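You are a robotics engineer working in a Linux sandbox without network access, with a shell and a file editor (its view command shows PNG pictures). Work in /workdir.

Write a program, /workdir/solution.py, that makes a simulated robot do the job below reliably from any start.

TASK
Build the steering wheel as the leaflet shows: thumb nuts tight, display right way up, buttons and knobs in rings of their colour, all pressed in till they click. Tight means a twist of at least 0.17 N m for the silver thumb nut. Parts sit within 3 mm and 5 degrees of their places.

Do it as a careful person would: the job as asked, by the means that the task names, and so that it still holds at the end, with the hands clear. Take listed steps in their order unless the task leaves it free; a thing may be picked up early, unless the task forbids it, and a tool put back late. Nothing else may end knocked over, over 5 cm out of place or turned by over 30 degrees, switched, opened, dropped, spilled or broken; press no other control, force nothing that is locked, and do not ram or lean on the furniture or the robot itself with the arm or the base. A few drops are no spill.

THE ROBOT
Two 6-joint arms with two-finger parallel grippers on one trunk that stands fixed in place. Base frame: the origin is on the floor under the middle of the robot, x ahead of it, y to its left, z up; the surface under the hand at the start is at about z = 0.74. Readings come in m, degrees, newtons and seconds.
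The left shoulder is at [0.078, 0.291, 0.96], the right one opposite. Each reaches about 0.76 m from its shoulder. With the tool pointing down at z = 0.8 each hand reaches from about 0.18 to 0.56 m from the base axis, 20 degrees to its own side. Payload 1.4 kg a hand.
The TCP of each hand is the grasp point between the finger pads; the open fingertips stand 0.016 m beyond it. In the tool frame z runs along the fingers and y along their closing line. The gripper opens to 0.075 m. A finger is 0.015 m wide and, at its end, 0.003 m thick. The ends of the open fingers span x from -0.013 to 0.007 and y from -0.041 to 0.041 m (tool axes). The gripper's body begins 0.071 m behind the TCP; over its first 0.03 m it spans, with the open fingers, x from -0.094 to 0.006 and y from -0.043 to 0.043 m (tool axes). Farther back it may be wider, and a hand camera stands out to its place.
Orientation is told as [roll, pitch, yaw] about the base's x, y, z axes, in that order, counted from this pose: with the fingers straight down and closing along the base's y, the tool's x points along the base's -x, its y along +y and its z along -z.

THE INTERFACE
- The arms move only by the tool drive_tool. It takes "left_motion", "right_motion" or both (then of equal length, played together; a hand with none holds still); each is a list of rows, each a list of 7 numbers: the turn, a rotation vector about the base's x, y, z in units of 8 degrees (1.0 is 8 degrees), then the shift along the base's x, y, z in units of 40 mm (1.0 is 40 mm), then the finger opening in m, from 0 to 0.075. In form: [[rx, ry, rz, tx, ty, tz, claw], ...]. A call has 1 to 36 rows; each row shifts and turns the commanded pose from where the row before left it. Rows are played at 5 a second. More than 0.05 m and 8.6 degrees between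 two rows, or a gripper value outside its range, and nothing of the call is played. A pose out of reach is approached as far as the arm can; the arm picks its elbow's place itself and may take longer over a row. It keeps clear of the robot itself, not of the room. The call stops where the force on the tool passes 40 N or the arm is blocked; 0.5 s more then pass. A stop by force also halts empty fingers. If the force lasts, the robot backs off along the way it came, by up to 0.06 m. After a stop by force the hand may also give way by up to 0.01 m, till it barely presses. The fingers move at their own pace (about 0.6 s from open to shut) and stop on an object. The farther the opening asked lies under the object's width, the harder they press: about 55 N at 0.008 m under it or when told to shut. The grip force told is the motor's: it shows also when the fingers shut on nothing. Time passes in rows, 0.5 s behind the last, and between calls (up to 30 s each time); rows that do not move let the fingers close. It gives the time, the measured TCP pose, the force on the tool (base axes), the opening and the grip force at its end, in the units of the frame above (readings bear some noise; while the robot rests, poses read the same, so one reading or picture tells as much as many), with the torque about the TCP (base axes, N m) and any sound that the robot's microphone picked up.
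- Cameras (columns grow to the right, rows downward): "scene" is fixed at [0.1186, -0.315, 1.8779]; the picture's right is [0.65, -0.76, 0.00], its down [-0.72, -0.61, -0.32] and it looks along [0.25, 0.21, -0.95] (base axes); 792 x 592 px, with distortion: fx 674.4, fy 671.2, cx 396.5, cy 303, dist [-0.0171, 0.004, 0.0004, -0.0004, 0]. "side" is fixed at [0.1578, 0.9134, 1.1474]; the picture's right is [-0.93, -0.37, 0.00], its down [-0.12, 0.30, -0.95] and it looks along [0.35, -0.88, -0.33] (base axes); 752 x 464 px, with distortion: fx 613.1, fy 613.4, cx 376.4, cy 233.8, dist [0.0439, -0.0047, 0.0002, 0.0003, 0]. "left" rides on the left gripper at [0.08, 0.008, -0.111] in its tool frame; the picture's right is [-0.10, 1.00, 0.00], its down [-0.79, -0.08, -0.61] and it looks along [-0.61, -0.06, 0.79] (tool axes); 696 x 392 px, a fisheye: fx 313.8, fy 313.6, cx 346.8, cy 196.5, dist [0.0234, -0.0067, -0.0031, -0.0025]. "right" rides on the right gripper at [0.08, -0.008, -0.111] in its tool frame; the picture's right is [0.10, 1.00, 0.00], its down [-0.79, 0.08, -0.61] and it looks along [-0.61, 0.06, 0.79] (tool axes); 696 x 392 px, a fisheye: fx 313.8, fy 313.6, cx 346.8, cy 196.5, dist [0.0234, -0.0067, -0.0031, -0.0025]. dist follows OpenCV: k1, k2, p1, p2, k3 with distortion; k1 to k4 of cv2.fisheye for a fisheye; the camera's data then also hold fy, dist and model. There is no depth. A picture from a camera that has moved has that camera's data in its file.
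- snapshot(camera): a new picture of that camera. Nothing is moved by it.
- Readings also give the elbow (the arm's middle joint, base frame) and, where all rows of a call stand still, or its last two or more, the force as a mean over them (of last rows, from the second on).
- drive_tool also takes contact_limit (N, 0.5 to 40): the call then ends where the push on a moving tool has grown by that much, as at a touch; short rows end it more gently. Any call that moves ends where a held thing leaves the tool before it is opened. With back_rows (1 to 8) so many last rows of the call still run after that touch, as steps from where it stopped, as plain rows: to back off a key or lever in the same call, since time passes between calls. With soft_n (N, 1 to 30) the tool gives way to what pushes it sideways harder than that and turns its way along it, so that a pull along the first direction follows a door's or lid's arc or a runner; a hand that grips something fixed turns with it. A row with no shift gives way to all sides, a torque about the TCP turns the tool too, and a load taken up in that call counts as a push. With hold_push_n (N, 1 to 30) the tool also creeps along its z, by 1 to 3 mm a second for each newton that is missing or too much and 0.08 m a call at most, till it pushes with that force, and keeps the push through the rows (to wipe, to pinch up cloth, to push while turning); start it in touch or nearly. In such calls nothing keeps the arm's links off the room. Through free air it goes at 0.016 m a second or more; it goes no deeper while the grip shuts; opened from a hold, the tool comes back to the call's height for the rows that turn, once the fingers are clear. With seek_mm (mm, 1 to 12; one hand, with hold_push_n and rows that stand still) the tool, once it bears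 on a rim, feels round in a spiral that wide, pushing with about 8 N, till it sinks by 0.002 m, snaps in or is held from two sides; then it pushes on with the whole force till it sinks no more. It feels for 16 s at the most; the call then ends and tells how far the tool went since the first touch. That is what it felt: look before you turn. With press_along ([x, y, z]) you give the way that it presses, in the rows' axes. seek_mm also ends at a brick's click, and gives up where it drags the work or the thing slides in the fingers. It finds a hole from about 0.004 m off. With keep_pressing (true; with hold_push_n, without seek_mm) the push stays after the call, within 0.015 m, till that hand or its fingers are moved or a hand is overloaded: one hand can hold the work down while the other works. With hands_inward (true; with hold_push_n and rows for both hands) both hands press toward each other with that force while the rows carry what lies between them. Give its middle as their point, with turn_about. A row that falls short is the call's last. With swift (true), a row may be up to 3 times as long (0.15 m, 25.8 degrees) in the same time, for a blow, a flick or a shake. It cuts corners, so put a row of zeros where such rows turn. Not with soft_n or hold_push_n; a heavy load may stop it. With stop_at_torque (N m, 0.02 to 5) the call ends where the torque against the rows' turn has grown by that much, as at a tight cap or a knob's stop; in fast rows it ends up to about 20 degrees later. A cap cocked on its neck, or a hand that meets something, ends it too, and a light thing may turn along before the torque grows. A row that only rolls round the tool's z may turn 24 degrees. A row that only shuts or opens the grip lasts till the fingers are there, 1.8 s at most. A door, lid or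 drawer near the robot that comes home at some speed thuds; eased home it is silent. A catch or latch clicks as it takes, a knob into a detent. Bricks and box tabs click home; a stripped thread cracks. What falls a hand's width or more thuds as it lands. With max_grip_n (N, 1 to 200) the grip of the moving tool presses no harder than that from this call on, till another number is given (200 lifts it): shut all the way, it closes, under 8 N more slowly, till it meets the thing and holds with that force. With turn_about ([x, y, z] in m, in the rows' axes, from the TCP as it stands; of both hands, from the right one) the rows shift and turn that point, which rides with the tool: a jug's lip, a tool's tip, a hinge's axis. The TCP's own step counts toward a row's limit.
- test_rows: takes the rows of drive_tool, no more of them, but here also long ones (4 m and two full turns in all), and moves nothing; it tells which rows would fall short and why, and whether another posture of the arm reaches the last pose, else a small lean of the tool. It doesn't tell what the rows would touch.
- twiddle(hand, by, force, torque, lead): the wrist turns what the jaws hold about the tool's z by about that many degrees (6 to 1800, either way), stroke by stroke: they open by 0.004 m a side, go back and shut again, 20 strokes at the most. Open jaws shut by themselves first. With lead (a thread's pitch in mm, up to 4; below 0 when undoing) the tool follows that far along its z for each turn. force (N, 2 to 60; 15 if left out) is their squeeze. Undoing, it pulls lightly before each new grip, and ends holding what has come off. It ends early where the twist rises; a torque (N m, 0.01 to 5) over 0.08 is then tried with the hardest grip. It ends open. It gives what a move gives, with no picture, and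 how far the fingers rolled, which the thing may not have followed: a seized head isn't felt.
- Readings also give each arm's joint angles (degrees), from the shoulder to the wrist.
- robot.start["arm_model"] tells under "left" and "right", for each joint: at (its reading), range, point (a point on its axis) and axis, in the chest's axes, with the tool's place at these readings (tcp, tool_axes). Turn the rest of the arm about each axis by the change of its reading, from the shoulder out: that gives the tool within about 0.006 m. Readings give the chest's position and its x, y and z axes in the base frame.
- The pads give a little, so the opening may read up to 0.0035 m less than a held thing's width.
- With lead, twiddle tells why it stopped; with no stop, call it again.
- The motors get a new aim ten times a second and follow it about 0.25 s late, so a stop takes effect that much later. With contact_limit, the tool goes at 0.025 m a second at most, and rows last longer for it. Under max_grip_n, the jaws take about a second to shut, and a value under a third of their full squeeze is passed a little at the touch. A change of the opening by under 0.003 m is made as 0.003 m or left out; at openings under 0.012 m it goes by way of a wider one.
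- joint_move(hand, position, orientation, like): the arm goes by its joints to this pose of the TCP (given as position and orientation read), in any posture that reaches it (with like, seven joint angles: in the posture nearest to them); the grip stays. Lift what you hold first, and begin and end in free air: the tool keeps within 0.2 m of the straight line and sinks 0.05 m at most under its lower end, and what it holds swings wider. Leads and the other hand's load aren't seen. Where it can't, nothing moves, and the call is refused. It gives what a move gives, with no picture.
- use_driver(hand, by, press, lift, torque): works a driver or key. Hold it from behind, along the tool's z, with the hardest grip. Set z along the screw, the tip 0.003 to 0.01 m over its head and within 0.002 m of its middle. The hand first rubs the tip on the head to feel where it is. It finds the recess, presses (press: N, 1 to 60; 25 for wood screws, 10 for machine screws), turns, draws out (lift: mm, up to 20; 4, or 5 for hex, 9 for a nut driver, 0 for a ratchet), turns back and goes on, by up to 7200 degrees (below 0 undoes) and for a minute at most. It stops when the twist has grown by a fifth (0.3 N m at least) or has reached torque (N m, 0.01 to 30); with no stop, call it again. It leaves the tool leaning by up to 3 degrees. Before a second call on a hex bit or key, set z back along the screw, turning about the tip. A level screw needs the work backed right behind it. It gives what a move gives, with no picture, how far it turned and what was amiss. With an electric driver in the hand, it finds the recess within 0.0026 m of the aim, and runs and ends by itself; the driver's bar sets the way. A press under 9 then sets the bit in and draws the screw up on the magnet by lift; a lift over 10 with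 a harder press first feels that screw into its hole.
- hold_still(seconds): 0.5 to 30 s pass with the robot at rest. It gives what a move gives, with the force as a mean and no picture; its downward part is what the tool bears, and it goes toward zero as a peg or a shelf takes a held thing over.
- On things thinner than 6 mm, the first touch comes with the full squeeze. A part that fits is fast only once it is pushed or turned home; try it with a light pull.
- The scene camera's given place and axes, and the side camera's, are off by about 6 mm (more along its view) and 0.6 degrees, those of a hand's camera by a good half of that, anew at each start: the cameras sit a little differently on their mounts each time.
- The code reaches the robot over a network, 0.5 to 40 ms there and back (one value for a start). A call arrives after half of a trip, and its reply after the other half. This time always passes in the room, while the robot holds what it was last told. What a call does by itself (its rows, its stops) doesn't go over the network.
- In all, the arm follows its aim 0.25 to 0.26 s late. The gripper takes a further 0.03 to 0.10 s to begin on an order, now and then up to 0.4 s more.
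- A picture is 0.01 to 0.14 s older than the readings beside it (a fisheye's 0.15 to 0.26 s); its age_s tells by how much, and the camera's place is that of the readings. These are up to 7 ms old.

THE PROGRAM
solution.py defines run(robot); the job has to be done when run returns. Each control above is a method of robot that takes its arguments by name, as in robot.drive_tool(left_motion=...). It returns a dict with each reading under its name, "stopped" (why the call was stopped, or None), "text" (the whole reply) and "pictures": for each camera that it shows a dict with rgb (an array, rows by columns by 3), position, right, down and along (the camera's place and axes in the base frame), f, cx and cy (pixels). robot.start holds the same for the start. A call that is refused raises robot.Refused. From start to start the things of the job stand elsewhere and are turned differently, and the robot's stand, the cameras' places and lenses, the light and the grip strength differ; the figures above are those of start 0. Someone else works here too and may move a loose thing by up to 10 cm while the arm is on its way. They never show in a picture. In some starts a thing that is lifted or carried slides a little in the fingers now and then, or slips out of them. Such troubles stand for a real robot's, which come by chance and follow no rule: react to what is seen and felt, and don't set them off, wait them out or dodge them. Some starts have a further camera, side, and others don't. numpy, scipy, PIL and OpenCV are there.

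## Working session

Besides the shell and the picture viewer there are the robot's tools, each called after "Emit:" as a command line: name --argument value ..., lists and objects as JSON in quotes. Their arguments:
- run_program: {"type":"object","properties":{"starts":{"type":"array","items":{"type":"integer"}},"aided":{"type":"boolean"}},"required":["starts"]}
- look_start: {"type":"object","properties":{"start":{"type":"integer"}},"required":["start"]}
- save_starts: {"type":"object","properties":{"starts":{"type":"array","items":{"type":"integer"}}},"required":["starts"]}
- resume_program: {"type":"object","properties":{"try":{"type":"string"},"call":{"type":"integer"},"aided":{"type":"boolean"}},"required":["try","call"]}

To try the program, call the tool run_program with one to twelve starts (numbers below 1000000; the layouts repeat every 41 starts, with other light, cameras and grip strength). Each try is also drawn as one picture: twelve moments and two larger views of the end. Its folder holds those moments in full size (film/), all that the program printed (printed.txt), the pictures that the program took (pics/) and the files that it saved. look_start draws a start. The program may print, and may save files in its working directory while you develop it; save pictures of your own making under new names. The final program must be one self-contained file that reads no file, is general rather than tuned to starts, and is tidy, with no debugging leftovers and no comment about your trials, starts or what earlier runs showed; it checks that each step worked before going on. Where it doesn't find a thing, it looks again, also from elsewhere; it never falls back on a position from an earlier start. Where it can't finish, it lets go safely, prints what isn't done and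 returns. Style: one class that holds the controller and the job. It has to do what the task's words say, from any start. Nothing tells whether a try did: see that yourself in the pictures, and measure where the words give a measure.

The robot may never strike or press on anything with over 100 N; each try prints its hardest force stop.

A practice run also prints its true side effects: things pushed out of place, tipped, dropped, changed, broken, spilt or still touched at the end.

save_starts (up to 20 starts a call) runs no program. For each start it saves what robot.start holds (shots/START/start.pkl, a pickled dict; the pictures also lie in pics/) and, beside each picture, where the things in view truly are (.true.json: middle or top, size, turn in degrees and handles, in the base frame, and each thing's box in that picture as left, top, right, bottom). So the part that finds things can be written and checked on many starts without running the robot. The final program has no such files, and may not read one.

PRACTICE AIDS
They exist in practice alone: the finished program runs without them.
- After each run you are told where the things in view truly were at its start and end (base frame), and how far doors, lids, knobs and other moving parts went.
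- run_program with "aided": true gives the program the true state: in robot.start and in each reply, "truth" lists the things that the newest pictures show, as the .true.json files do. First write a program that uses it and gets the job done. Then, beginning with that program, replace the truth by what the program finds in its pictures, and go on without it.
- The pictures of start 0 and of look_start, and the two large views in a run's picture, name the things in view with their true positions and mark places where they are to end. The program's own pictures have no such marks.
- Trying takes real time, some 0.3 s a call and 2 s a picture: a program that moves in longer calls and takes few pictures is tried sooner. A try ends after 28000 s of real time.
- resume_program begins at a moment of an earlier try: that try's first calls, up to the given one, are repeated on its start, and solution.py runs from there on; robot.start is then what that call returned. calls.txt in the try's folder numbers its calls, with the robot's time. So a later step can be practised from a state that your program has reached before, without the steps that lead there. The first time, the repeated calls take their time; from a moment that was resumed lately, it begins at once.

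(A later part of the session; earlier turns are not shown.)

```bash
cd /workdir && cat src/p4_arm.py src/p5_parts.py
```

```text
# ---------------------------------------------------------------- the arms

TOOL_DOWN = np.diag([-1.0, 1.0, -1.0, 1.0])
UPPER_ARM, FOREARM, FOREARM_BEND = 0.264, math.hypot(0.245, 0.06), math.atan2(0.06, 0.245)
LINKS = (((0, 0, 0), 2), ((0.02, 0, 0), 1), ((0, 0, UPPER_ARM), 1), ((0.245, 0, 0.06), 1), ((0.074, 0, 0), 2), ((0, 0, 0), 0))
WRIST_TO_TOOL = pose((0.1663, 0, -0.044), [[0, 0, 1], [0, 1, 0], [-1, 0, 0]])
LOWEST_ANGLES = np.radians([-100, -80, -70, -84, -80, -114])
HIGHEST_ANGLES = np.radians([100, 110, 62, 84, 80, 114])
PAD = np.array([0.0, 0.0, 9 * MM])
FINGER_TIPS = np.array([(7, 0, 15), (4.5, 0, 16), (-4, 0, 16)]) * MM


def side_of(hand):
    return 1.0 if hand == "left" else -1.0


def other(hand):
    return HANDS[hand == "left"]


def shoulder_of(hand):
    return np.array([0.06, 0.3 * side_of(hand), 0.96])


def tool_pose(position, yaw, pitch):
    """A tool that points down; with a positive pitch its fingers lean away from its camera."""
    return pose(position) @ spin("z", yaw) @ spin("y", -pitch) @ TOOL_DOWN


def arm_pose(hand, angles):
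    """The tool's pose at these joint angles, and a point and the direction of each joint's axis."""
    T, axes = pose(shoulder_of(hand)), []
    for (offset, axis), angle in zip(LINKS, angles):
        T = T @ pose(offset, turn(np.eye(3)[axis] * angle))
        axes.append((T[:3, 3], T[:3, axis]))
    return T @ WRIST_TO_TOOL, axes


def arm_angles(hand, poses):
    """The joint angles for one tool pose or many; beyond its reach the arm is stretched."""
    wrist = poses @ inverse(WRIST_TO_TOOL)
    x, y, z = np.moveaxis(wrist[..., :3, 3] - shoulder_of(hand), -1, 0)
    swing = np.arctan2(y, x)
    cos, sin = np.cos(swing)[..., None], np.sin(swing)[..., None]
    out = cos * wrist[..., 0, :3] + sin * wrist[..., 1, :3]
    across = cos * wrist[..., 1, :3] - sin * wrist[..., 0, :3]
    up = wrist[..., 2, :3]
    lean, dip = np.arcsin(np.clip(across[..., 0], -1, 1)), np.arctan2(-up[..., 0], out[..., 0])
    roll = np.arctan2(-across[..., 2], across[..., 1])
    far, high = np.hypot(x, y) - 0.02 - 0.074 * np.cos(dip), z + 0.074 * np.sin(dip)
    bend = np.arccos(np.clip((far ** 2 + high ** 2 - UPPER_ARM ** 2 - FOREARM ** 2) / (2 * UPPER_ARM * FOREARM), -1, 1))
    lift = np.arctan2(far, high) - np.arctan2(FOREARM * np.sin(bend), UPPER_ARM + FOREARM * np.cos(bend))
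    elbow = bend + FOREARM_BEND - math.pi / 2
    return np.stack([swing, lift, elbow, dip - lift - elbow, lean, roll], -1)


def joint_room(angles):
    """Degrees to the nearest limit of a joint."""
    return np.degrees(np.minimum(angles - LOWEST_ANGLES, HIGHEST_ANGLES - angles).min(-1))


def told_tool(reply, hand):
    matrix = Rotation.from_euler("xyz", reply[hand + "_orientation"], degrees=True).as_matrix()
    return pose(reply[hand + "_position"], matrix) @ TOOL_DOWN


def finger_edges(opening):
    """The outlines of the fingers as their own camera sees them."""
    outline = np.array([(7, 22.1, -48), (7, 18, -38), (7, 11.2, -22), (7, 6.7, -10), (7, 4.65, 3), (7, 2.8, 13), (7, 1.2, 14.7),
                        (4.5, 0, 15.5), (-5.8, 0, 13), (-17.4, 0.1, 0), (-36.1, 1.4, -20)]) * MM + (0, opening / 2, 0)
    return [{"kind": "mark", "points": points, "contrast": (-0.7, -0.7, 0), "spacing": 0.008}
            for points in (outline, outline[::-1] * (1, -1, 1))]


def gripper_solids(opening):
    finger = np.array([(7, 0, 16), (-4, 0, 16), (7, 2.5, 16), (-4, 2.5, 16), (7, 0, -62), (7, 28, -62), (-75, 0, -62), (-75, 26, -62)])
    finger = finger + (0, opening / 2 / MM, 0)
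    return [solid(finger), solid(finger * (1, -1, 1)), prism(rectangle(-94, 12, -70, 70), -90, -56)]


def link_solids(axes):
    """The upper arm, the forearm and the wrist, from the joints' axes."""
    joints = [axes[index][0] / MM for index in (1, 2, 3, 4)]
    return [solid(np.concatenate([ball(50, 0)[::3] / MM + end for end in ends])) for ends in zip(joints, joints[1:])]


def gripper_points(opening):
    """Points on the fingers, and points on the gripper's body, its camera and the wrist."""
    half = opening / 2 / MM
    sections = ((16, -4, 3), (8, -10, 4), (0, -17, 5), (-10, -26, 7), (-22, -38, 11), (-38, -58, 18), (-55, -90, 28))
    fingers = [(x, side * (half + y), z) for z, back, thick in sections for side in (1, -1)
               for x, y in ((7, 0), (7, thick), ((7 + back) / 2, thick), (back, 0), (back, thick / 2))]
    body = [(x, y, -62) for x in (-94, -40, 12) for y in (-45, -15, 15, 45)]
    body += [(x, y, z) for x in (-94, 12) for y in (-45, 0, 45) for z in (-100, -190)]
    body += [(x, y, z) for x in (70, 103) for y in (-22, 0, 22) for z in (-104, -137)] + [(40, 0, -125)]
    return np.array(fingers) * MM, np.array(body) * MM


def box_around(points, yaw=0.0, faces=()):
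    """The planes of an eight-sided column up to the top of these points, cut by further faces."""
    angles = np.radians(yaw + 45 * np.arange(8))
    normals = np.array([*np.stack([np.cos(angles), np.sin(angles), np.zeros(8)], 1), UP, *faces])
    return {"planes": np.column_stack([normals, -(points @ normals.T).max(0)]), "middle": points.mean(0),
            "size": np.linalg.norm(points - points.mean(0), axis=1).max()}


def clearance(poses, points, boxes, enough=0.05):
    """For each of many poses, how far these points that ride on it stay off the boxes."""
    gaps = np.full(len(poses), enough)
    extent = np.linalg.norm(points, axis=1).max()
    for box in boxes:
        near = np.linalg.norm(poses[:, :3, 3] - box["middle"], axis=1) < box["size"] + extent + enough
        planes = (box["planes"] @ poses[near]).astype(np.float32)
        heights = planes[..., :3] @ points.T.astype(np.float32) + planes[..., 3:]
        gaps[near] = np.minimum(gaps[near], heights.max(1).min(1))
    return gaps


def lowest(poses, points):
    return (poses[:, 2, :3] @ points.T).min(1) + poses[:, 2, 3]


# ---------------------------------------------------------------- the things of the job
# The jig's frame has its origin on the table under the hub, x to the right and y away from the robot.
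# A part's frame has its origin on the face that comes to rest, with z up.

TABLE = 0.74
STUDS = ((27, 10), (-27, 10), (0, -26))
STUD_TIP = 82
DARK = np.array([-0.7, -0.7, -0.7])
SILVER = ((0.8, 0.8, 1.2), (-7, 0, 7))
WOOD = (5, 0, -5)
RINGS = {"white": (-62, 36), "blue": (62, 36), "yellow": (-65, 72), "orange": (65, 72), "red": (-98, 62),
         "green": (98, 62), "purple": (-54, -36), "gold": (54, -36)}
KNOBS = ("purple", "gold")
BUTTONS = tuple(colour for colour in RINGS if colour not in KNOBS)
RING_CONTRAST = {"red": (2, 0, 0), "yellow": (0.9, 0.9, 0), "white": (0.5, 0.5, 0.5), "green": (0, 2, 0),
                 "orange": (1.4, 0, 0), "blue": (0, 0, 2), "purple": (1, 0, 1.5), "gold": (0.9, 0.9, 0)}
CAP_CONTRAST = {"red": (2, -2, 0), "yellow": (0.7, 0.7, -1.4), "white": SILVER, "green": (-2, 2, 0),
                "orange": (1.3, 0, -1.3), "blue": (-1, 0, 1), "purple": (0, -1.5, 1.5), "gold": (0.7, 0.7, -1.4)}
ANY_TURN = tuple(range(0, 360, 15))


def holes(centres, radius, z, contrast=(-1, -1, -1)):
    return [mark(circle(x, y, radius), z, contrast, 0.005) for x, y in centres]


def box_outline(half_x, half_y, radius):
    return rounded(rectangle(radius - half_x, half_x - radius, radius - half_y, half_y - radius), radius)


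def turned_body(profile, contrast):
    """A convex body of revolution from pairs of radius and height."""
    return solid(np.concatenate([at_height(circle(0, 0, radius), z) for radius, z in profile]), contrast, 0.005)


def lying(height, axis="y", tilt=0.0, odds=1.0):
    """A way to rest on a level top, and how readily it is believed."""
    return shift(z=height * MM) @ spin(axis, tilt), odds


def pinches(outline, yaws, most_slant):
    """Where two fingers can pinch a convex outline: middle, yaw, width, and the friction angle that it takes."""
    points, tangents = along_loop(at_height(outline, 0), 0.5)
    found = []
    for yaw in yaws:
        frame = spin("z", yaw)[:2, :2]
        flat, normals = points[:, :2] @ frame, np.cross(tangents, UP)[:, :2] @ frame
        middle = (flat[:, 0].min() + flat[:, 0].max()) / 2
        for along in middle + np.arange(-42, 43, 2.0):
            covered = np.flatnonzero(abs(flat[:, 0] - along) < 5)
            if not flat[:, 0].min() + 7 < along < flat[:, 0].max() - 7:
                continue
            nearness = 0.03 * abs(flat[covered, 0] - along)
            first, second = covered[np.argmax(flat[covered, 1] - nearness)], covered[np.argmin(flat[covered, 1] + nearness)]
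            line = unit(flat[first] - flat[second])
            slant = math.degrees(math.acos(np.clip(min(line @ normals[first], -line @ normals[second]), -1, 1)))
            width = flat[first, 1] - flat[second, 1]
            if slant <= most_slant and width < 65:
                found.append((frame @ (along, (flat[first, 1] + flat[second, 1]) / 2), yaw, width, slant))
    return found


def holds(places, low, pitches=range(-16, 57, 4)):
    """Tool poses for these pinches at all pitches, with the fingers' lowest point at the height low."""
    tips = FINGER_TIPS - PAD
    pitched = [tool_pose((0, 0, 0), 0, pitch) for pitch in pitches]
    pitched = np.array([shift(z=low * MM - (tips @ T[2, :3]).min()) @ T @ pose(-PAD) for T in pitched])
    poses = np.concatenate([shift(x * MM, y * MM) @ spin("z", yaw) @ pitched for (x, y), yaw, _, _ in places])
    widths, slants = np.repeat([place[2:] for place in places], len(pitched), axis=0).T
    offsets = np.repeat([np.linalg.norm(place[0]) for place in places], len(pitched))
    fault = slants / 50 + offsets / 400 + np.tile((np.array(pitches) - 8.0) ** 2, len(places)) / 4000
    return {"poses": poses, "widths": widths * MM, "fault": fault, "lying": np.zeros(len(poses), bool)}


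def outline_holds(outline, low, yaws):
    """For each yaw, the pinches that take the least friction, near the middle and towards both ends."""
    best = {}
    for place in pinches(outline, yaws, 36):
        key = place[1], round(place[0][0] / 24)
        cost = place[3] + 0.1 * abs(place[0][0] - 24 * key[1])
        if key not in best or cost < best[key][0]:
            best[key] = cost, place
    return holds([place for _, place in best.values()], low)


def round_holds(radius, height, low):
    """Ways to hold a round part that stands, and one that lies with its x downward; the steepest of these can seat it."""
    ways = holds([((0, 0), yaw, 2 * radius, 0) for yaw in ANY_TURN], low)
    for yaw, pitch in [(0, pitch) for pitch in range(54, 111, 4)] + [(180, -pitch) for pitch in range(46, 103, 4)]:
        T = tool_pose((0, 0, 0), yaw, pitch)
        tips, pad = carry(T, FINGER_TIPS), carry(T, PAD)
        z = max(height / 2 * MM - pad[2], 1.2 * MM - tips[:, 2].min()) if 0 < pitch < 78 else height / 2 * MM - pad[2]
        more = {"poses": shift(x=(radius - 1.2) * MM - tips[:, 0].max(), z=z) @ T, "widths": 2 * radius * MM,
                "fault": 0.3 + (abs(pitch) - 64) ** 2 / 4000 * (0 < pitch < 78), "lying": True}
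        ways = {key: np.concatenate([ways[key], [more[key]]]) for key in ways}
    return ways


def long_holds(outline):
    return outline_holds(outline, 2.5, (0, 180))


def thing(name, shape, paint, around, rests, turns=(0,), **more):
    """A thing's edges, its colours, points just off it, its ways to rest and the turns that leave it the same."""
    return {"name": name, "shape": shape, "paint": paint, "halo": around, "turns": turns,
            "rests": [T for T, _ in rests], "odds": [odds for _, odds in rests], "proud": 0.0, **more}


def jig():
    base, hub, label = rectangle(-139.8, 139.8, -85.1, 39.5), circle(0, 0, 37, 48), rectangle(-30.3, 30.3, -82.9, -69.4)
    shape = [wall(base, 0, 7, (-2.2, 0, 1.2)), mark(label, 7, (1.6, 0.4, -0.6)), mark(hub, 40, SILVER),
             prism(base, 0, 6.8), prism(circle(0, 0, 36.5), 34, 39.8), prism(circle(0, 0, 27), 7, 34)]
    shape += [prism(circle(x, -52.4, 6), 7, 58, ((1.5, 1, 0), (-5, 0, 6))) for x in (-105.4, 105.4)]
    shape += [prism(circle(x, y, 3, 8), 40, STUD_TIP) for x, y in STUDS]
    shape += [prism(circle(x, y, 6.5, 8), 7, 10) for x in (-128, 128) for y in (-74, 28)]
    paint = [patch(base, 7, "grey", 1, 4, [circle(0, 0, 50), label]), patch(hub, 40, "white", 0.6)]
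    return thing("jig", shape, paint, halo(base, 3, (6, 12, 20)), [lying(0)], top=(base, 7, "grey"))


def board(name, half_x, half_y, height, radius, centres, sockets, covered=()):
    """A wooden board with holes that parts stand in."""
    outline = rectangle(-half_x, half_x, -half_y, half_y)
    shape = [prism(outline, 0, height, WOOD, 0.02)] + holes(centres, radius, height)
    return thing(name, shape, [patch(outline, height, "wood", 1, 3, covered)], halo(outline, height / 2, (7, 13, 22)),
                 [lying(0)], top=(outline, height, "wood"),
                 sockets=[(kind, shift(x * MM, y * MM, height * MM) @ spin("z", yaw)) for kind, x, y, yaw in sockets])


def rack():
    centres = [(x, 0) for x in range(-120, 121, 48)]
    return board("rack", 140, 20, 18, 6.3, centres, [("button", x, y, 0) for x, y in centres])


def tray():
    centres = [(-95, 20), (-95, -20), (-37, 20), (-37, -20), (35, 32), (85, 32), (30, -32), (90, -32)]
    sockets = [("grip", -95, 0, 90), ("grip", -37, 0, 90), ("display", 60, 32, 0), ("knob", 30, -32, 0), ("knob", 90, -32, 0)]
    return board("tray", 120, 60, 12, 3.8, centres, sockets, [rectangle(15, 105, 5, 60)])


def leaflet():
    sheet, rest = rectangle(-210, 210, 0, 297), lying(3, "x", 60)
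    panels = [rectangle(112, 190, 18, 68), rectangle(20, 85, 28, 68), rectangle(-185, -125, 212, 232), rectangle(125, 178, 216, 238)]
    bench, _, _ = patch(rectangle(-210, 210, -30, 0), 1, "bench")
    paint = [patch(panel, 0, "dark") for panel in panels] + [patch(sheet, 0, "paper", 2, 4, panels)]
    return thing("leaflet", [prism(sheet, -4, 0, SILVER, 0.02)], paint + [(carry(inverse(rest[0]), bench), "bench", 2)],
                 halo(panels[0], 0, 12), [rest], ground="paper")


def paddle_bar():
    outline = mirrored([(8.8, -37.7), (14.3, -35.3), (34.1, -18.6), (39.2, -15.1), (46.6, -12.8), (76, -10), (78.3, -32.8),
                        (80.9, -34.9), (95.3, -30.4), (97.8, -22.8), (97.9, 24.8), (95.4, 32.7), (81.7, 37), (78.4, 36.3),
                        (76.5, 16.5), (37.4, 22)])
    pieces = (rectangle(-98, -77, -34, 36), rectangle(77, 98, -34, 36), rectangle(-77, 77, -11, 19),
              np.array([(-38, -11), (-10, -37), (10, -37), (38, -11)]))
    shape = [wall(outline, 0, 4, (-0.9, 0, 0.9), 0.012)] + holes(STUDS, 3.45, 4, (1.2, 0, -1.2))
    lobes = [((x, y), yaw, 20, 0) for x in (-87.5, 87.5) for y in (-23, 27) for yaw in (90, -90)]
    return thing("paddle bar", shape + [prism(piece, 0.5, 3.9) for piece in pieces], [patch(outline, 4, "blue")],
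                 halo(outline, 2, (4, 8)), [lying(22), lying(0, odds=0.8)], kind="plate", depth=(STUD_TIP - 40) * MM, seat=shift(z=40 * MM),
                 holds=holds(lobes, -5), blocks=rectangle(-60, 60, -40, 40))


def wheel_plate():
    outline = mirrored([(39.4, -61.8), (74.8, -62), (88.6, -63.2), (100.5, -65.7), (110.5, -67.4), (119.8, -63.4), (128, -56.7),
                        (130.3, -44.9), (130.9, -9.3), (130.2, 28.2), (128.1, 52.1), (121.5, 66.7), (112.2, 80.4),
                        (97.2, 85.7), (78.8, 89.1), (39.4, 89.7)])
    shape, paint = [wall(outline, 0, 4, DARK), prism(outline * 0.98, 0.5, 3.9)], [patch(outline, 4, "black", 1, 4)]
    for colour, (x, y) in RINGS.items():
        outer, inner = (14.5, 10.9) if colour in KNOBS else (11.25, 7.4)
        contrast = np.array(RING_CONTRAST[colour])
        shape += [mark(circle(x, y, outer, 32), 4, contrast), mark(circle(x, y, inner, 32), 4, -contrast)]
        paint.append((at_height(circle(x, y, (outer + inner) / 2, 10), 4) * MM, colour, 0.06))
    rims = [((x, -8), yaw, 32, 0) for x in (-115, 115) for yaw in (90, -90)]
    return thing("wheel plate", shape, paint, halo(outline, 2, (5, 10, 18)), [lying(22), lying(0, odds=0.8)], top=(outline, 4, "black"),
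                 kind="plate", depth=(STUD_TIP - 58) * MM, seat=shift(z=58 * MM), holds=holds(rims, -5), blocks=rectangle(-60, 60, -40, 40))


def triangle(name, colour, height, seat, low):
    outline = rounded(STUDS, 9.25, 24)
    if colour == "white":
        shape = [mark(outline, height, SILVER, 0.008), prism(outline, 0, height)]
    else:
        shape = [prism(outline, 0, height, (1.2, -1.2, 0), 0.008)]
    yaws = [side + offset for side in (0, 53.1, 126.9, 180, 233.1, 306.9) for offset in (-24, -12, 0, 12, 24)]
    return thing(name, shape + holes(STUDS, 3.35, height), [patch(outline, height, colour, 1, 2, [circle(*stud, 3) for stud in STUDS])],
                 halo(outline, height * 0.7, 6), [lying(0)], top=(outline, height, colour), kind="plate",
                 depth=(STUD_TIP - seat) * MM, seat=shift(z=seat * MM), holds=outline_holds(outline, low, yaws))


def thumb_nut(number):
    outline = circle(0, 0, 11, 24)
    shape = [mark(outline, 12.5, SILVER, 0.005), prism(outline, 0, 12.5)] + holes([(0, 0)], 3.1, 12.5)
    paint = [patch(outline, 12.5, "white", 1, 1.5, [circle(0, 0, 3.5)]), patch(circle(0, 0, 1.6), 12.2, "dark", 0.4, 0)]
    return thing(f"thumb nut {number + 1}", shape, paint, halo(outline, 8, 7), [lying(0), lying(11, "y", 90, 0.75)], ANY_TURN,
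                 kind="nut", depth=11 * MM, proud=6 * MM, seat=shift(*np.r_[STUDS[number], 70] * MM), holds=round_holds(11, 12.5, 2.5))


def button(colour):
    shape = [turned_body([(9, 0), (9, 9.3), (6, 13.1)], CAP_CONTRAST[colour]),
             turned_body([(4.7, -12.1), (5.55, -11), (5.55, 0)], (-1, -1, 0))]
    return thing(colour + " button", shape, [(ball(6, 6.5), colour, 1), (ball(3.3, -7.5), "dark", 0.5)], ball(17, 6.5),
                 [lying(9, "y", 90), lying(8.6, "y", 73), lying(12.1, odds=0.85), lying(13.1, "y", 180, 0.8)], ANY_TURN,
                 kind="button", depth=12 * MM, proud=1 * MM, seat=shift(*np.r_[RINGS[colour], 62] * MM), holds=round_holds(9, 9.3, 2))


def knob(colour):
    shape = [turned_body([(11.1, 0), (11.1, 11.3), (8.6, 14)], CAP_CONTRAST[colour]), prism(circle(0, 0, 4, 8), -8, 0)]
    paint = [patch(circle(0, 0, 11), 7, colour)]
    return thing(colour + " knob", shape, paint, ball(20, 7), [lying(8), lying(11.1, "y", 90, 0.75), lying(8.4, "y", 49, 0.75), lying(14, "y", 180, 0.75)], ANY_TURN,
                 kind="knob", depth=8 * MM, proud=1 * MM, seat=shift(*np.r_[RINGS[colour], 62] * MM), holds=round_holds(11, 11.3, 2.5))


def display():
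    outline, screen = box_outline(41, 21.5, 3), rectangle(-35.3, 35.3, -16.3, 10.9)
    shape = [prism(outline, 0, 15.5, (-0.7, -0.7, 0), 0.008), mark(screen, 15.5, (0, 1, 0))]
    paint = [patch(screen, 15.5, "screen"), patch(outline, 15.5, "dark", 1, 1.2, [screen])]
    return thing("display", shape + [prism(circle(x, 0, 3, 8), -8, 0) for x in (-25, 25)], paint, halo(outline, 10, 5),
                 [lying(8), lying(7.3, "x", 23, 0.85), lying(7.3, "x", -23, 0.85)],
                 kind="display", depth=8 * MM, proud=1.5 * MM, seat=shift(0, 62 * MM, 62 * MM), holds=long_holds(outline))


def grip(side):
    arcs = np.radians([0, 30, 60, 90])
    corner = 7 * np.array([(math.cos(e) * math.cos(a), math.cos(e) * math.sin(a), math.sin(e)) for e in arcs for a in arcs])
    body = np.concatenate([(corner + (39, 7, 3)) * signs for signs in itertools.product((1, -1), repeat=3)]) + 10 * UP
    shape = [solid(body, ((-1.5, 0, 0.7), (1.2, 1.2, 1.2)), 0.008)] + [prism(circle(x, 0, 2.8, 8), -8, 0) for x in (-20, 20)]
    outline = box_outline(46, 14, 3)
    return thing(side + " grip", shape, [patch(outline, 10, "rubber", 1, 3)], halo(outline, 8, 7), [lying(8), lying(7, "x", 42, 0.9)], (0, 180),
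                 kind="grip", depth=8 * MM, proud=1.5 * MM, seat=shift(-116 * MM * side_of(side), -10 * MM, 62 * MM) @ spin("z", 90), holds=long_holds(outline))


def make_fixtures():
    return [jig(), rack(), tray(), leaflet()]


def make_parts():
    """The parts in the leaflet's order, each with its seat on the jig and the ways to hold it."""
    plates = [paddle_bar(), triangle("spacer", "white", 14, 44, 3), wheel_plate(), triangle("clamp plate", "red", 8, 62, 1.5)]
    return (plates + [thumb_nut(number) for number in range(3)] + [button(colour) for colour in BUTTONS]
            + [knob(colour) for colour in KNOBS] + [display()] + [grip(side) for side in HANDS])


def corners_of(shape):
    return np.concatenate([feature["points"] for feature in shape])


def middle_of(item):
    return item["paint"][0][0].mean(0)


def lies(item, T):
    """Whether a round part is on its side."""
    return (item["turns"] is ANY_TURN) & (abs(T[..., 2, 2]) < 0.75)


def boxes_of(shape, T):
    """Boxes around the solids of a shape."""
    yaw, faces = heading(T[:3, 1]), [T[:3, 2]] * int(0.1 < T[2, 2] < 0.99)
    return [box_around(carry(T, feature["points"]), yaw, faces) for feature in shape if feature["kind"] == "solid"]
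```

```bash
cd /workdir && cat src/p1_geom.py src/p2_prims.py src/p3_vision.py
```

```text
"""Builds the steering wheel of the leaflet with two soft arms and their hand cameras."""
import itertools
import math

import cv2
import numpy as np
from scipy.spatial import ConvexHull
from scipy.spatial.transform import Rotation

MM = 0.001
UP = np.array([0.0, 0.0, 1.0])
HANDS = ("left", "right")


# ---------------------------------------------------------------- poses

def turn(vector):
    """The rotation matrix of a rotation vector in radians."""
    return cv2.Rodrigues(np.asarray(vector, float).reshape(3, 1))[0]


def turn_of(matrix):
    return Rotation.from_matrix(matrix[:3, :3]).as_rotvec()


def pose(position=(0, 0, 0), matrix=None):
    result = np.eye(4)
    result[:3, 3] = position
    if matrix is not None:
        result[:3, :3] = matrix
    return result


def shift(x=0.0, y=0.0, z=0.0):
    return pose((x, y, z))


def spin(axis, degrees):
    """A pose that only turns, about the axis "x", "y" or "z"."""
    return pose(matrix=turn(np.eye(3)["xyz".index(axis)] * math.radians(degrees)))


def inverse(T):
    return pose(-T[:3, :3].T @ T[:3, 3], T[:3, :3].T)


def carry(T, points):
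    return np.asarray(points, float) @ T[:3, :3].T + T[:3, 3]


def nudge(T, step):
    """The pose T shifted by step[:3] and turned about its own origin by step[3:]."""
    return pose(T[:3, 3] + step[:3], turn(step[3:]) @ T[:3, :3])


def step_between(A, B):
    """The step that nudges A to B."""
    return np.r_[B[:3, 3] - A[:3, 3], turn_of(B[:3, :3] @ A[:3, :3].T)]


def heading(vector):
    return math.degrees(math.atan2(vector[1], vector[0]))


def wrap(degrees, period=360.0):
    return (degrees + period / 2) % period - period / 2


def unit(v):
    return v / (np.linalg.norm(v, axis=-1, keepdims=True) + 1e-12)


# ---------------------------------------------------------------- shapes (given in mm)

def circle(x, y, radius, count=20):
    angles = np.arange(count) * 2 * math.pi / count
    return np.stack([x + radius * np.cos(angles), y + radius * np.sin(angles)], 1)


def rounded(corners, radius, count=16):
    """The outline around circles at these corners, anticlockwise."""
    points = np.concatenate([circle(x, y, radius, count) for x, y in corners])
    return points[ConvexHull(points).vertices]


def rectangle(x0, x1, y0, y1):
    return np.array([(x0, y0), (x1, y0), (x1, y1), (x0, y1)], float)


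def mirrored(right_half):
    half = np.array(right_half, float)
    return np.concatenate([half, half[::-1] * (-1, 1)])


def at_height(outline, z):
    return np.column_stack([outline, np.full(len(outline), z)])


def mark(outline, z, contrast, spacing=0.012):
    """A level edge that shows all round. Contrast weighs the logarithms of red, green and blue:
    the sum is about 1 or more higher inside the outline than outside."""
    return {"kind": "mark", "points": at_height(outline, z) * MM, "contrast": contrast, "spacing": spacing}


def wall(outline, z0, z1, contrast, spacing=0.02):
    """The silhouette of a flat piece of any outline."""
    return {**mark(outline, z1, contrast, spacing), "kind": "wall", "depth": (z1 - z0) * MM}


def solid(points, contrast=None, spacing=0.012):
    """A convex body: it hides what is behind it, and with a contrast its silhouette is an edge."""
    points = np.asarray(points, float) * MM
    planes = np.unique(ConvexHull(points).equations.round(9), axis=0)
    return {"kind": "solid", "points": points, "planes": planes, "contrast": contrast, "spacing": spacing}


def prism(outline, z0, z1, contrast=None, spacing=0.012):
    return solid(np.concatenate([at_height(outline, z0), at_height(outline, z1)]), contrast, spacing)


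def moved_planes(T, planes):
    normals = planes[:, :3] @ T[:3, :3].T
    return np.column_stack([normals, planes[:, 3] - normals @ T[:3, 3]])


def moved_shape(T, shape):
    return [{**feature, "points": carry(T, feature["points"]),
             **({"planes": moved_planes(T, feature["planes"])} if "planes" in feature else {})} for feature in shape]


def screens_of(shape, T):
    return [moved_planes(T, feature["planes"]) for feature in shape if feature["kind"] == "solid"]


def halo(outline, z, gap):
    """Points all round an outline, a gap outside it; several gaps take turns."""
    points, directions = along_loop(at_height(outline, z), cv2.arcLength(outline.astype(np.float32), True) / 60)
    return (points + np.resize(gap, (len(points), 1)) * np.cross(directions, UP)) * MM


def patch(outline, z, colour, weight=1.0, inset=2.0, without=()):
    """Points that show a colour: they fill a level outline, but for the outlines to do without."""
    def depth(polygon, point):
        return cv2.pointPolygonTest(polygon.astype(np.float32), point, True)

    step = math.sqrt(cv2.contourArea(outline.astype(np.float32)) / 50)
    xs, ys = (np.arange(low + (high - low) % step / 2, high, step) for low, high in zip(outline.min(0), outline.max(0)))
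    points = [(x, y) for x, y in [*itertools.product(xs, ys), *halo(outline, z, -inset)[::2, :2] / MM]
              if depth(outline, (x, y)) > 0.9 * inset and all(depth(gap, (x, y)) < -inset for gap in without)]
    return at_height(np.array(points), z) * MM, colour, weight


def ball(radius, z):
    """Points spread evenly over a sphere."""
    heights, angles = np.linspace(-0.97, 0.97, 40), 2.4 * np.arange(40)
    rings = np.sqrt(1 - heights ** 2)
    return (radius * np.stack([rings * np.cos(angles), rings * np.sin(angles), heights], 1) + z * UP) * MM


# ---------------------------------------------------------------- pictures

def to_pixels(picture, points):
    """Pixels of points that are given in the camera's frame."""
    x, y, z = np.moveaxis(np.asarray(points, float), -1, 0)
    k = picture.get("dist", np.zeros(5))
    if picture.get("model") == "fisheye":
        radius = np.hypot(x, y) + 1e-12
        angle = np.minimum(np.arctan2(radius, z), 1.45)
        a2 = angle * angle
        scale = angle * (1 + a2 * (k[0] + a2 * (k[1] + a2 * (k[2] + a2 * k[3])))) / radius
        u, v = x * scale, y * scale
    else:
        a, b = x / np.maximum(z, 1e-3), y / np.maximum(z, 1e-3)
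        r2 = np.minimum(a * a + b * b, 2.0)
        scale = 1 + r2 * (k[0] + r2 * (k[1] + r2 * k[4]))
        u = a * scale + 2 * k[2] * a * b + k[3] * (r2 + 2 * a * a)
        v = b * scale + k[2] * (r2 + 2 * b * b) + 2 * k[3] * a * b
    return np.stack([picture["f"] * u + picture["cx"], picture.get("fy", picture["f"]) * v + picture["cy"]], -1)


def told_camera(picture):
    return pose(picture["position"], np.array([picture["right"], picture["down"], picture["along"]], float).T)


def in_picture(picture, pixels, border=3):
    rows, columns = picture["rgb"].shape[:2]
    u, v = pixels[..., 0], pixels[..., 1]
    inside = (u > border) & (v > border) & (u < columns - 1 - border) & (v < rows - 1 - border)
    if picture.get("model") == "fisheye":
        inside &= np.hypot(u - picture["cx"], v - picture["cy"]) < 0.485 * columns - border
    return inside


def sample(image, pixels):
    flat = pixels.reshape(pixels.shape[0], -1, 2).astype(np.float32)
    values = cv2.remap(image, flat[..., 0], flat[..., 1], cv2.INTER_LINEAR, borderMode=cv2.BORDER_REPLICATE)
    return values.reshape(pixels.shape[:-1] + image.shape[2:])


def along_loop(loop, spacing):
    """Evenly spaced points on a closed polygon, and their directions."""
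    edges = np.roll(loop, -1, axis=0) - loop
    lengths = np.linalg.norm(edges, axis=1)
    ends = np.cumsum(lengths)
    count = max(int(ends[-1] / spacing), 8)
    run = (np.arange(count) + 0.5) * ends[-1] / count
    which = np.searchsorted(ends, run)
    directions = edges[which] / lengths[which, None]
    return loop[which] + directions * (run - ends[which] + lengths[which])[:, None], directions


def hidden(eye, points, planes, margin):
    """Which points lie behind the convex solid with these planes, grown by margin."""
    room = margin - planes[:, :3] @ eye - planes[:, 3]
    slope = (points - eye) @ planes[:, :3].T
    with np.errstate(divide="ignore", invalid="ignore"):
        crossing = room / slope
    enter = np.where(slope < 0, crossing, 0.0).max(1)
    leave = np.where(slope >= 0, crossing, np.inf).min(1)
    distance = np.linalg.norm(points - eye, axis=1)
    return (enter < leave) & (enter < 1 - 2.5 * max(margin, 0) / distance)


def visible_edges(shape, eye):
    """Points on the edges of a shape that an eye (in its frame) sees: place, direction and contrast."""
    found = []
    for feature in shape:
        kind, corners = feature["kind"], feature["points"]
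        if feature["contrast"] is None:
            continue
        spacing = np.linalg.norm(corners.mean(0) - eye) * feature["spacing"]
        if kind == "solid":
            look = unit(corners.mean(0) - eye)
            across = unit(np.cross(look, np.eye(3)[np.argmin(abs(look))]))
            rays = corners - eye
            flat = np.stack([rays @ across, rays @ np.cross(across, look)], 1) / np.maximum(rays @ look, 1e-3)[:, None]
            points, directions = along_loop(corners[ConvexHull(flat).vertices], spacing)
        else:
            points, directions = along_loop(corners, spacing)
            if np.cross(corners, np.roll(corners, -1, axis=0)).sum(0) @ (eye - corners.mean(0)) < 0:
                continue
            if kind == "wall":
                facing = np.einsum("ij,ij->i", np.cross(directions, UP), eye - points) > 0
                points = points - np.outer(facing * feature["depth"], UP)
        keep = np.ones(len(points), bool)
        for other in shape:
            if other["kind"] == "solid" and other is not feature:
                keep &= ~hidden(eye, points, other["planes"], -0.4 * MM)
        found.append((points[keep], directions[keep], np.broadcast_to(feature["contrast"], (keep.sum(), 2, 3))))
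    if not found:
        return np.zeros((0, 3)), np.zeros((0, 3)), np.zeros((0, 2, 3))
    return tuple(np.concatenate(column) for column in zip(*found))


def edge_table(view, shape, T, screens, reach):
    """Searches across each visible edge of a shape at pose T for steps of the expected contrast.

    Gives how each edge point moves across its edge with the pose and with a swelling of all outlines
    (pixels), and the offsets and weights of the steps that were found.
    """
    picture, to_camera = view["picture"], inverse(view["camera"])
    eye = view["camera"][:3, 3]
    points, directions, contrast = visible_edges(shape, carry(inverse(T), eye))
    points, directions = carry(T, points), directions @ T[:3, :3].T
    pixels = to_pixels(picture, carry(to_camera, points))
    keep = in_picture(picture, pixels, 4)
    for planes in screens:
        keep &= ~hidden(eye, points, planes, 1.2 * MM)
    points, directions, contrast, pixels = points[keep], directions[keep], contrast[keep], pixels[keep]
    if len(points) < 6:
        return None
    rate = np.stack([to_pixels(picture, carry(to_camera, points + 1e-5 * axis)) - pixels for axis in np.eye(3)], 2) / 1e-5
    tangent = unit(np.einsum("ijk,ik->ij", rate, directions))
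    outward = np.stack([-tangent[:, 1], tangent[:, 0]], 1)
    push = np.einsum("ij,ijk->ik", outward, rate)
    jacobian = np.column_stack([push, np.cross(points - T[:3, 3], push), np.ones(len(points))])
    run = np.arange(-reach - 2, reach + 3)
    spots = pixels[:, None] + run[None, :, None] * outward[:, None]
    colours = sum(sample(view["image"], spots + side * tangent[:, None]) for side in (-1.2, 0, 1.2)) / 3
    steepness = np.linalg.norm(colours[:, 2:] - colours[:, :-2], axis=2)
    before, here, after = steepness[:, :-2], steepness[:, 1:-1], steepness[:, 2:]
    peak = (here > before) & (here >= after) & in_picture(picture, spots[:, 2:-2], 2)
    offsets = run[2:-2] + np.clip(0.5 * (before - after) / np.minimum(before - 2 * here + after, -1e-9), -0.5, 0.5)
    logs = np.log(colours + 0.04)
    strength = np.einsum("ijk,ilk->ijl", logs[:, :-4] - logs[:, 4:], contrast).max(2)
    weights = peak * np.clip(1.4 * strength - 0.4, 0, 1)
    return {"jacobian": jacobian, "offsets": offsets, "weights": weights, "points": points,
            "pixels": pixels, "outward": outward, "keep": keep}


def settle_edges(table, prior, lag, widths):
    """The pose step that lays the edges on their likeliest steps, in ever narrower windows."""
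    jacobian, step = table["jacobian"], np.zeros(7)
    swelling = np.diag([0, 0, 0, 0, 0, 0, 1.0])
    for width in widths:
        misses = table["offsets"] - (jacobian @ step)[:, None]
        belief = table["weights"] * np.exp(-0.5 * (misses / width) ** 2)
        total = belief.sum(1)
        trust = total / (total + 0.15)
        aims = (belief * table["offsets"]).sum(1) / (total + 1e-9)
        weight = trust / max(width, 1.0) ** 2
        information = jacobian.T @ (jacobian * weight[:, None]) + swelling
        step = np.linalg.solve(information + np.pad(prior, (0, 1)), jacobian.T @ (weight * aims) + np.r_[prior @ lag, 0])
    information = information[:6, :6] - np.outer(information[:6, 6], information[6, :6]) / information[6, 6]
    return step[:6], information, trust


def fit_shape(view, shape, T, spread, screens=(), reach=8, start=None):
    """Fits a shape to a picture; T is where it is expected, and spread the covariance of that.

    Gives the pose, what the picture tells of it, and the share of the edge points that were found.
    """
    prior = np.linalg.inv(spread)
    fitted = T if start is None else start
    for span in (reach, max(reach // 2, 3), 3):
        table = edge_table(view, shape, fitted, screens, span)
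        if table is None:
            return {"pose": T, "information": np.zeros((6, 6)), "share": 0.0, "count": 0}
        widths = np.geomspace(max(span / 2.5, 0.8), 0.8, 6)
        step, information, trust = settle_edges(table, prior, step_between(fitted, T), widths)
        fitted = nudge(fitted, step)
    return {"pose": fitted, "information": information, "share": float(trust.mean() / 0.85), "count": len(trust)}


def make_view(picture, camera, solids=()):
    """A picture with its camera's pose, and a mask of the pixels that these solids leave open."""
    image = np.asarray(picture["rgb"], np.float32) / 255
    mask = in_picture(picture, np.stack(np.indices(image.shape[:2])[::-1], -1)).astype(np.float32)
    for body in solids:
        corners = carry(inverse(camera), body["points"])
        points = np.linspace(corners[:, None], corners[None], 6).reshape(-1, 3)
        if (points[:, 2] > 0.02).any():
            pixels = to_pixels(picture, points[points[:, 2] > 0.02])
            cv2.fillConvexPoly(mask, cv2.convexHull(np.clip(pixels, -5000, 5000).round().astype(np.int32)), 0)
    return {"picture": picture, "camera": camera, "open": mask, "image": cv2.GaussianBlur(image, (0, 0), 0.6)}
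```

```bash
cd /workdir && cat src/p7_core.py
```

```text
# ---------------------------------------------------------------- the controller and the job

PLAY, PLAY_MEMORY, BACKLASH = math.radians(0.35), math.radians(60), math.radians(0.12)
ROBOT_BOX = box_around(at_height(rectangle(-0.2, 0.13, -0.45, 0.45), 0.91))
WIDE_OPEN = 0.075


def spread_of(*deviations):
    """A pose's covariance from three deviations in mm and three in degrees."""
    return np.diag(np.r_[np.array(deviations[:3]) * MM, np.radians(deviations[3:])] ** 2)


FIT_NOISE = spread_of(0.25, 0.25, 0.25, 0.12, 0.12, 0.12)
SLIDE = spread_of(4, 0.7, 4, 2, 9, 3)


def lever(point, origin):
    """Turns a step about origin into the same step about point."""
    matrix = np.eye(6)
    matrix[:3, 3:] = np.cross(np.eye(3), point - origin).T
    return matrix


def upright(T):
    U, _, V = np.linalg.svd(T[:3, :3])
    return pose(T[:3, 3], U @ V)


def eased(length):
    """The shares of a way of this length after each row; no row goes farther than 1, and the first and last go less."""
    count = 1
    while True:
        speeds = np.minimum(np.minimum(np.arange(1, count + 1) / 2.0, np.arange(count, 0, -1) / 4.0), 1.0)
        if speeds.sum() >= length:
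            return np.cumsum(speeds) / speeds.sum()
        count += 1


def row_length(step):
    return max(np.linalg.norm(step[:3]) / 0.04, math.degrees(np.linalg.norm(step[3:])) / 8, 1e-6)


class Trouble(Exception):
    """A step did not come off."""


class WheelBuilder:
    """Keeps one Kalman filter over the arms' errors, the cameras' mounts and the things' poses, and does the job."""

    def __init__(self, robot):
        self.robot, self.reading = robot, robot.start
        self.fixtures, self.parts = make_fixtures(), make_parts()
        self.things = {item["name"]: item for item in self.fixtures + self.parts}
        self.known, self.seated, self.done, self.blocks = set(), [], [], []
        self.bare, self.parked, self.calibrated = np.zeros(GRID.shape[:2], bool), set(), set()
        self.failed_holds, self.false_places = ({name: [] for name in self.things} for _ in range(2))
        self.held, self.clicks, self.random = None, 0, np.random.default_rng(0)
        self.opening = {hand: min(max(self.reading[hand + "_grip_width"], 0.0), WIDE_OPEN) for hand in HANDS}
        self.value, self.carrier, self.slot, self.spread = {}, {}, {}, np.zeros((0, 0))
        self.told_mount, self.angles, self.aim = {}, {}, {}
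        for hand in HANDS:
            told = told_tool(self.reading, hand)
            self.angles[hand], self.aim[hand] = arm_angles(hand, told), told
            self.told_mount[hand] = inverse(told) @ upright(told_camera(self.reading["pictures"][hand]))
            self.believe(hand + " offset", np.zeros(6), np.eye(6) * math.radians(2.0) ** 2)
            self.believe(hand + " play", np.zeros(6), np.eye(6) * PLAY ** 2)
            self.believe(hand + " camera", self.told_mount[hand], spread_of(3.5, 2.5, 4, 0.3, 0.3, 0.3), hand)
            self.believe(hand + " fingers", np.eye(4), spread_of(0.1, 0.1, 0.1, 0.05, 0.05, 0.05), hand)

    # ------------------------------------------------------------ what is believed

    def believe(self, name, value, spread, carrier=None, anchor=None):
        """Starts afresh on six unknowns: joint errors, or a pose in the room or in the carrier's tool frame.
        A pose with an anchor is known against that one."""
        if name not in self.slot:
            self.slot[name] = slice(len(self.spread), len(self.spread) + 6)
            self.spread = np.pad(self.spread, (0, 6))
        rows = self.sensitivity(anchor, value[:3, 3]) if anchor else np.zeros((6, len(self.spread)))
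        slot, shared = self.slot[name], rows @ self.spread
        self.spread[slot, :], self.spread[:, slot] = shared, shared.T
        self.spread[slot, slot] = shared @ rows.T + spread
        self.value[name], self.carrier[name] = value, carrier

    def loosen(self, name, spread):
        self.spread[self.slot[name], self.slot[name]] += spread

    def joint_error(self, hand):
        return self.value[hand + " offset"] + self.value[hand + " play"]

    def tool(self, hand):
        return arm_pose(hand, self.angles[hand] + self.joint_error(hand))[0]

    def base(self):
        """The thing that the seats are measured from."""
        return "wheel plate" if "wheel plate" in self.seated else "jig"

    def seat_of(self, part):
        return self.value[self.base()] @ inverse(self.things[self.base()].get("seat", np.eye(4))) @ part["seat"]

    def where(self, name):
        if name in self.seated:
            return self.seat_of(self.things[name])
        carrier = self.carrier[name]
        return self.value[name] if carrier is None else self.tool(carrier) @ self.value[name]

    def centre(self, item):
        return carry(self.where(item["name"]), middle_of(item))

    def sensitivity(self, name, point):
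        """How all the unknowns move a point that rides on this pose."""
        rows, carrier = np.zeros((6, len(self.spread))), self.carrier[name]
        frame = np.eye(3)
        if carrier is not None:
            tool, axes = arm_pose(carrier, self.angles[carrier] + self.joint_error(carrier))
            joints = np.array([np.r_[np.cross(axis, point - origin), axis] for origin, axis in axes]).T
            rows[:, self.slot[carrier + " offset"]] = rows[:, self.slot[carrier + " play"]] = joints
            frame = tool[:3, :3]
        rows[:, self.slot[name]] = lever(point, self.where(name)[:3, 3]) @ np.kron(np.eye(2), frame)
        return rows

    def take_reading(self, reply):
        self.reading = reply
        self.clicks += sum(str(reply.get("heard")).count(sound) for sound in ("snap", "click"))
        for hand in HANDS:
            self.follow(hand, told_tool(reply, hand))

    def follow(self, hand, told):
        """The arm is now read at this pose; the farther it went, the less is known of the play in its joints."""
        angles = arm_angles(hand, told)
        moved = np.maximum(abs(angles - self.angles[hand]) - math.radians(0.1), 0.0)
        kept, slot = math.exp(-np.linalg.norm(moved) / PLAY_MEMORY), self.slot[hand + " play"]
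        self.value[hand + " play"] = self.value[hand + " play"] * kept
        self.spread[slot, :] *= kept
        self.spread[:, slot] *= kept
        self.loosen(hand + " play", np.diag((1 - kept ** 2) * PLAY ** 2 + np.minimum(moved, BACKLASH) ** 2))
        self.angles[hand] = angles

    # ------------------------------------------------------------ measuring in pictures

    def snap(self, camera):
        picture = self.robot.snapshot(camera=camera)["pictures"][camera]
        if camera in HANDS:
            self.follow(camera, upright(told_camera(picture)) @ inverse(self.told_mount[camera]))
        elif camera + " camera" not in self.value:
            self.believe(camera + " camera", upright(told_camera(picture)), spread_of(7, 7, 10, 0.6, 0.6, 0.6))
        return {**make_view(picture, self.where(camera + " camera"), self.own_solids(camera)), "name": camera}

    def own_solids(self, camera):
        """The parts of the robot that may stand in a camera's way."""
        solids = []
        for hand in HANDS:
            tool, axes = arm_pose(hand, self.angles[hand] + self.joint_error(hand))
            solids += moved_shape(tool, gripper_solids(self.reading[hand + "_grip_width"]))
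            if hand != camera:
                solids += link_solids(axes) + moved_shape(tool, [prism(rectangle(-94, 103, -45, 45), -190, -90)])
        return solids

    def screens(self, view, but=None):
        """The planes of the solids that may hide a thing from a view's camera."""
        found = [] if but == view["name"] + " fingers" else [body["planes"] for body in self.own_solids(view["name"])]
        for name in sorted(self.known - {but}):
            found += screens_of(self.things[name]["shape"], self.where(name))
        return found

    def relation(self, view, name):
        """How the unknowns move a thing against a view's camera, and the covariance of that."""
        point = self.where(name)[:3, 3]
        rows = self.sensitivity(name, point) - self.sensitivity(view["name"] + " camera", point)
        return rows, rows @ self.spread @ rows.T + spread_of(0.05, 0.05, 0.05, 0.02, 0.02, 0.02)

    def measure(self, view, name, shape=None, tries=0):
        """Fits a thing's edges to a view within what is known of it, beginning there and at so many random poses around."""
        T, view["camera"] = self.where(name), self.where(view["name"] + " camera")
        (rows, doubt), screens = self.relation(view, name), self.screens(view, name)
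        distance = np.linalg.norm(T[:3, 3] - view["camera"][:3, 3])
        reach = int(np.clip(2.5 * math.sqrt(np.trace(doubt[:3, :3])) * view["picture"]["f"] / distance, 5, 26))
        fits = []
        for step in [np.zeros(6), *self.random.multivariate_normal(np.zeros(6), doubt, tries)]:
            fit = fit_shape(view, shape or self.things[name]["shape"], T, doubt, screens, reach, nudge(T, step))
            step = step_between(T, fit["pose"])
            merit = fit["share"] * (fit["count"] >= 20) - 0.004 * step @ np.linalg.solve(doubt, step)
            fits.append({**fit, "rows": rows, "doubt": doubt, "step": step, "merit": merit})
        return max(fits, key=lambda fit: fit["merit"])

    def accept(self, fit):
        """Lets a fit correct all that is believed."""
        rows, doubt, information = fit["rows"], fit["doubt"], fit["information"]
        tempered = np.linalg.solve(np.eye(6) + information @ FIT_NOISE, information)
        surprise = np.linalg.solve(np.eye(6) + information @ FIT_NOISE, (np.linalg.inv(doubt) + information) @ fit["step"])
        damping, gain = np.linalg.inv(np.eye(6) + tempered @ doubt), self.spread @ rows.T
        change = gain @ damping @ surprise
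        self.spread = self.spread - gain @ damping @ tempered @ gain.T
        self.spread = (self.spread + self.spread.T) / 2
        for name, slot in self.slot.items():
            value = self.value[name]
            self.value[name] = value + change[slot] if value.ndim == 1 else nudge(value, change[slot])

    def observe(self, view, name, slack=np.zeros((6, 6)), least=0.45, shape=None):
        """Measures a thing and, if enough of its edges are found, believes the result. It may have moved by the slack."""
        fit = self.measure(view, name, shape)
        if fit["merit"] < 0.85 and fit["count"]:
            self.loosen(name, slack)
            wider = self.measure(view, name, shape, 12)
            if wider["merit"] > max(fit["merit"] + 0.08, least):
                fit = wider
            else:
                self.loosen(name, -slack)
        if fit["merit"] > least:
            self.accept(fit)
        return fit["merit"] > least

    # ------------------------------------------------------------ finding things

    def tops(self):
        names = [name for name in self.things if name in self.known and (name in self.seated or "seat" not in self.things[name])]
        return [(self.where(name), self.things[name]["top"]) for name in names if "top" in self.things[name]]

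    def sockets(self, item):
        return [self.where(board["name"]) @ T for board in self.fixtures if board["name"] in self.known
                for kind, T in board.get("sockets", ()) if kind == item.get("kind")]

    def spot(self, view, items, near=None):
        """Looks for these things in a view and believes those that show clearly, the large ones first."""
        view["camera"] = self.where(view["name"] + " camera")
        eye, found = view["camera"][:3, 3], []
        before = {item["name"]: self.where(item["name"])[:3, 3] for item in items if item["name"] in self.value}
        self.known -= {item["name"] for item in items}

        def is_hidden(item, T, screens):
            point = carry(T, middle_of(item))[None]
            return any(hidden(eye, point, planes, 0.0)[0] or (planes @ np.r_[point[0], 1]).max() < 1.5 * MM for planes in screens)

        for _, group in itertools.groupby(items, lambda item: (item.get("kind") is None, item.get("kind") == "plate")):
            candidates, screens = [], self.screens(view)
            for item in group:
                tops = self.tops() if "seat" in item else ()
                blind = screens_of(self.things["leaflet"]["shape"], self.where("leaflet")) if "leaflet" in self.known else ()
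                options = sightings(view, item, tops, self.sockets(item), near, blind)
                for option in [option for option in options if not is_hidden(item, option["pose"], screens)][:10]:
                    fit = fit_shape(view, item["shape"], option["pose"], spread_of(3, 3, 0.1, 0.1, 0.1, 4), screens, 6)
                    score, place = option["paint"] * (0.5 + 0.5 * min(fit["share"], 1.0)), fit["pose"][:3, 3]
                    stayed = np.linalg.norm(place - before.get(item["name"], 0.0)) < 0.025
                    if near or all(np.linalg.norm(place - false) > 0.025 for false in self.false_places[item["name"]]):
                        candidates.append({**option, **fit, "item": item, "score": score, "rank": score * (1.3 if stayed else 1.0)})
            for best in sorted(candidates, key=lambda option: -option["rank"]):
                name = best["item"]["name"]
                if best["score"] > 0.4 and name not in self.known and not is_hidden(best["item"], best["pose"], self.screens(view)):
                    self.note(view, best)
                    found.append(name)
        return found

    def note(self, view, sighting):
        name, tilt = sighting["item"]["name"], 9 if lies(sighting["item"], sighting["pose"]) else 0.2
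        self.believe(name, sighting["pose"], spread_of(25, 25, 0.4, tilt, tilt, 9))
        self.known.add(name)
        rows, doubt = self.relation(view, name)
        firm = sighting["information"] + np.linalg.inv(spread_of(3, 3, 3, 30, 30, 30))
        self.accept({"rows": rows, "doubt": doubt, "information": firm, "step": np.zeros(6)})

    def look_at(self, hand, target, yaw=0.0, pitch=10.0, distance=0.2):
        """A view of a point from the hand's camera, taken as nearly from this way and distance as the arm can."""
        choices = np.array(list(itertools.product(range(-120, 121, 15), range(-20, 61, 10), distance * np.array([1, 1.2, 1.5, 2]))))
        poses = np.array([tool_pose((0, 0, 0), heading(target - shoulder_of(hand)) + a, b) for a, b, _ in choices])
        cameras = poses @ self.value[hand + " camera"]
        poses[:, :3, 3] = target - unit(cameras[:, :3, 2] - 0.25 * cameras[:, :3, 1]) * choices[:, 2:] - cameras[:, :3, 3]
        ease = self.ease(hand, shift(z=-0.02) @ poses, WIDE_OPEN, self.obstacles())
        cost = (((choices - (yaw, pitch, distance)) / (40, 35, 0.08)) ** 2).sum(1) + 100 * np.maximum(0.5 - ease, 0)
        self.opening[hand] = WIDE_OPEN
        if ease[cost.argmin()] > 0:
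            self.travel(hand, poses[cost.argmin()])
        return self.snap(hand)

    def take_turn(self, hand):
        """Makes room for this hand and, the first time, learns its errors from several views of the work."""
        self.park(other(hand))
        if hand not in self.calibrated and "jig" in self.known:
            for yaw, pitch, distance in ((0, 0, 0.3), (45, 20, 0.24), (80, -10, 0.28), (0, 35, 0.22), (-45, 20, 0.24), (-80, -10, 0.26)):
                view = self.look_at(hand, carry(self.where("jig"), (0, -0.025, 0.03)), yaw, pitch, distance)
                self.observe(view, hand + " fingers", least=0.3, shape=finger_edges(self.reading[hand + "_grip_width"]))
                if self.observe(view, self.base()):
                    self.calibrated.add(hand)

    def views_of_the_bench(self):
        """Views that show the whole bench between them: from above with the arms aside, then from the hands."""
        for hand in HANDS:
            self.park(hand)
        yield self.snap("scene")
        for hand in HANDS:
            self.take_turn(hand)
            for angle, reach in ((30, 0.4), (0, 0.55), (-30, 0.5), (-45, 0.33), (-5, 0.3)):
                target = shoulder_of(hand) * (1, 1, 0) + carry(spin("z", angle * side_of(hand)), (reach, 0, TABLE))
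                yield self.look_at(hand, target, 0, 0, 0.33)
                if angle == 0:
                    yield self.snap("scene")

    def search(self, items):
        """Looks all over the bench until these things are found."""
        self.known -= {item["name"] for item in items}
        for view in self.views_of_the_bench():
            self.spot(view, [item for item in items if item["name"] not in self.known])
            if view["name"] == "scene":
                bench = (seen_at(view, colours_of(view)["bench"], GRID) > 0.5).astype(np.uint8)
                self.bare |= cv2.morphologyEx(bench, cv2.MORPH_CLOSE, np.ones((25, 25))) > 0
            if all(item["name"] in self.known for item in items):
                return
        for item in items:
            self.false_places[item["name"]].clear()

    def inspect(self, hand, part):
        """Looks closely at a part from two sides, and at what is around it."""
        name, target = part["name"], self.centre(part)
        distance = 0.19 + np.linalg.norm(corners_of(part["shape"]), axis=1).max()
        sightings_left = 2
        for yaw in (40, -40, 0, 80):
            view = self.look_at(hand, target, yaw, 10, distance)
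            for item in self.fixtures[1:3] + [self.things[self.base()]]:
                if item["name"] in self.known and np.linalg.norm(self.centre(item) - target) < 0.2:
                    self.observe(view, item["name"], least=0.6)
            if sightings_left < 2 and self.observe(view, name):
                break
            if self.spot(view, [part], (target, 0.13)):
                sightings_left -= 1
                target = self.centre(part)
                if not sightings_left:
                    break
        if name not in self.known:
            self.false_places[name].append(target)
            raise Trouble(f"the {name} is not where it was")
        for item in self.parts:
            if item["name"] in self.known - {name, *self.seated} and np.linalg.norm(self.centre(item) - target) < 0.07:
                self.observe(view, item["name"], least=0.6)
```

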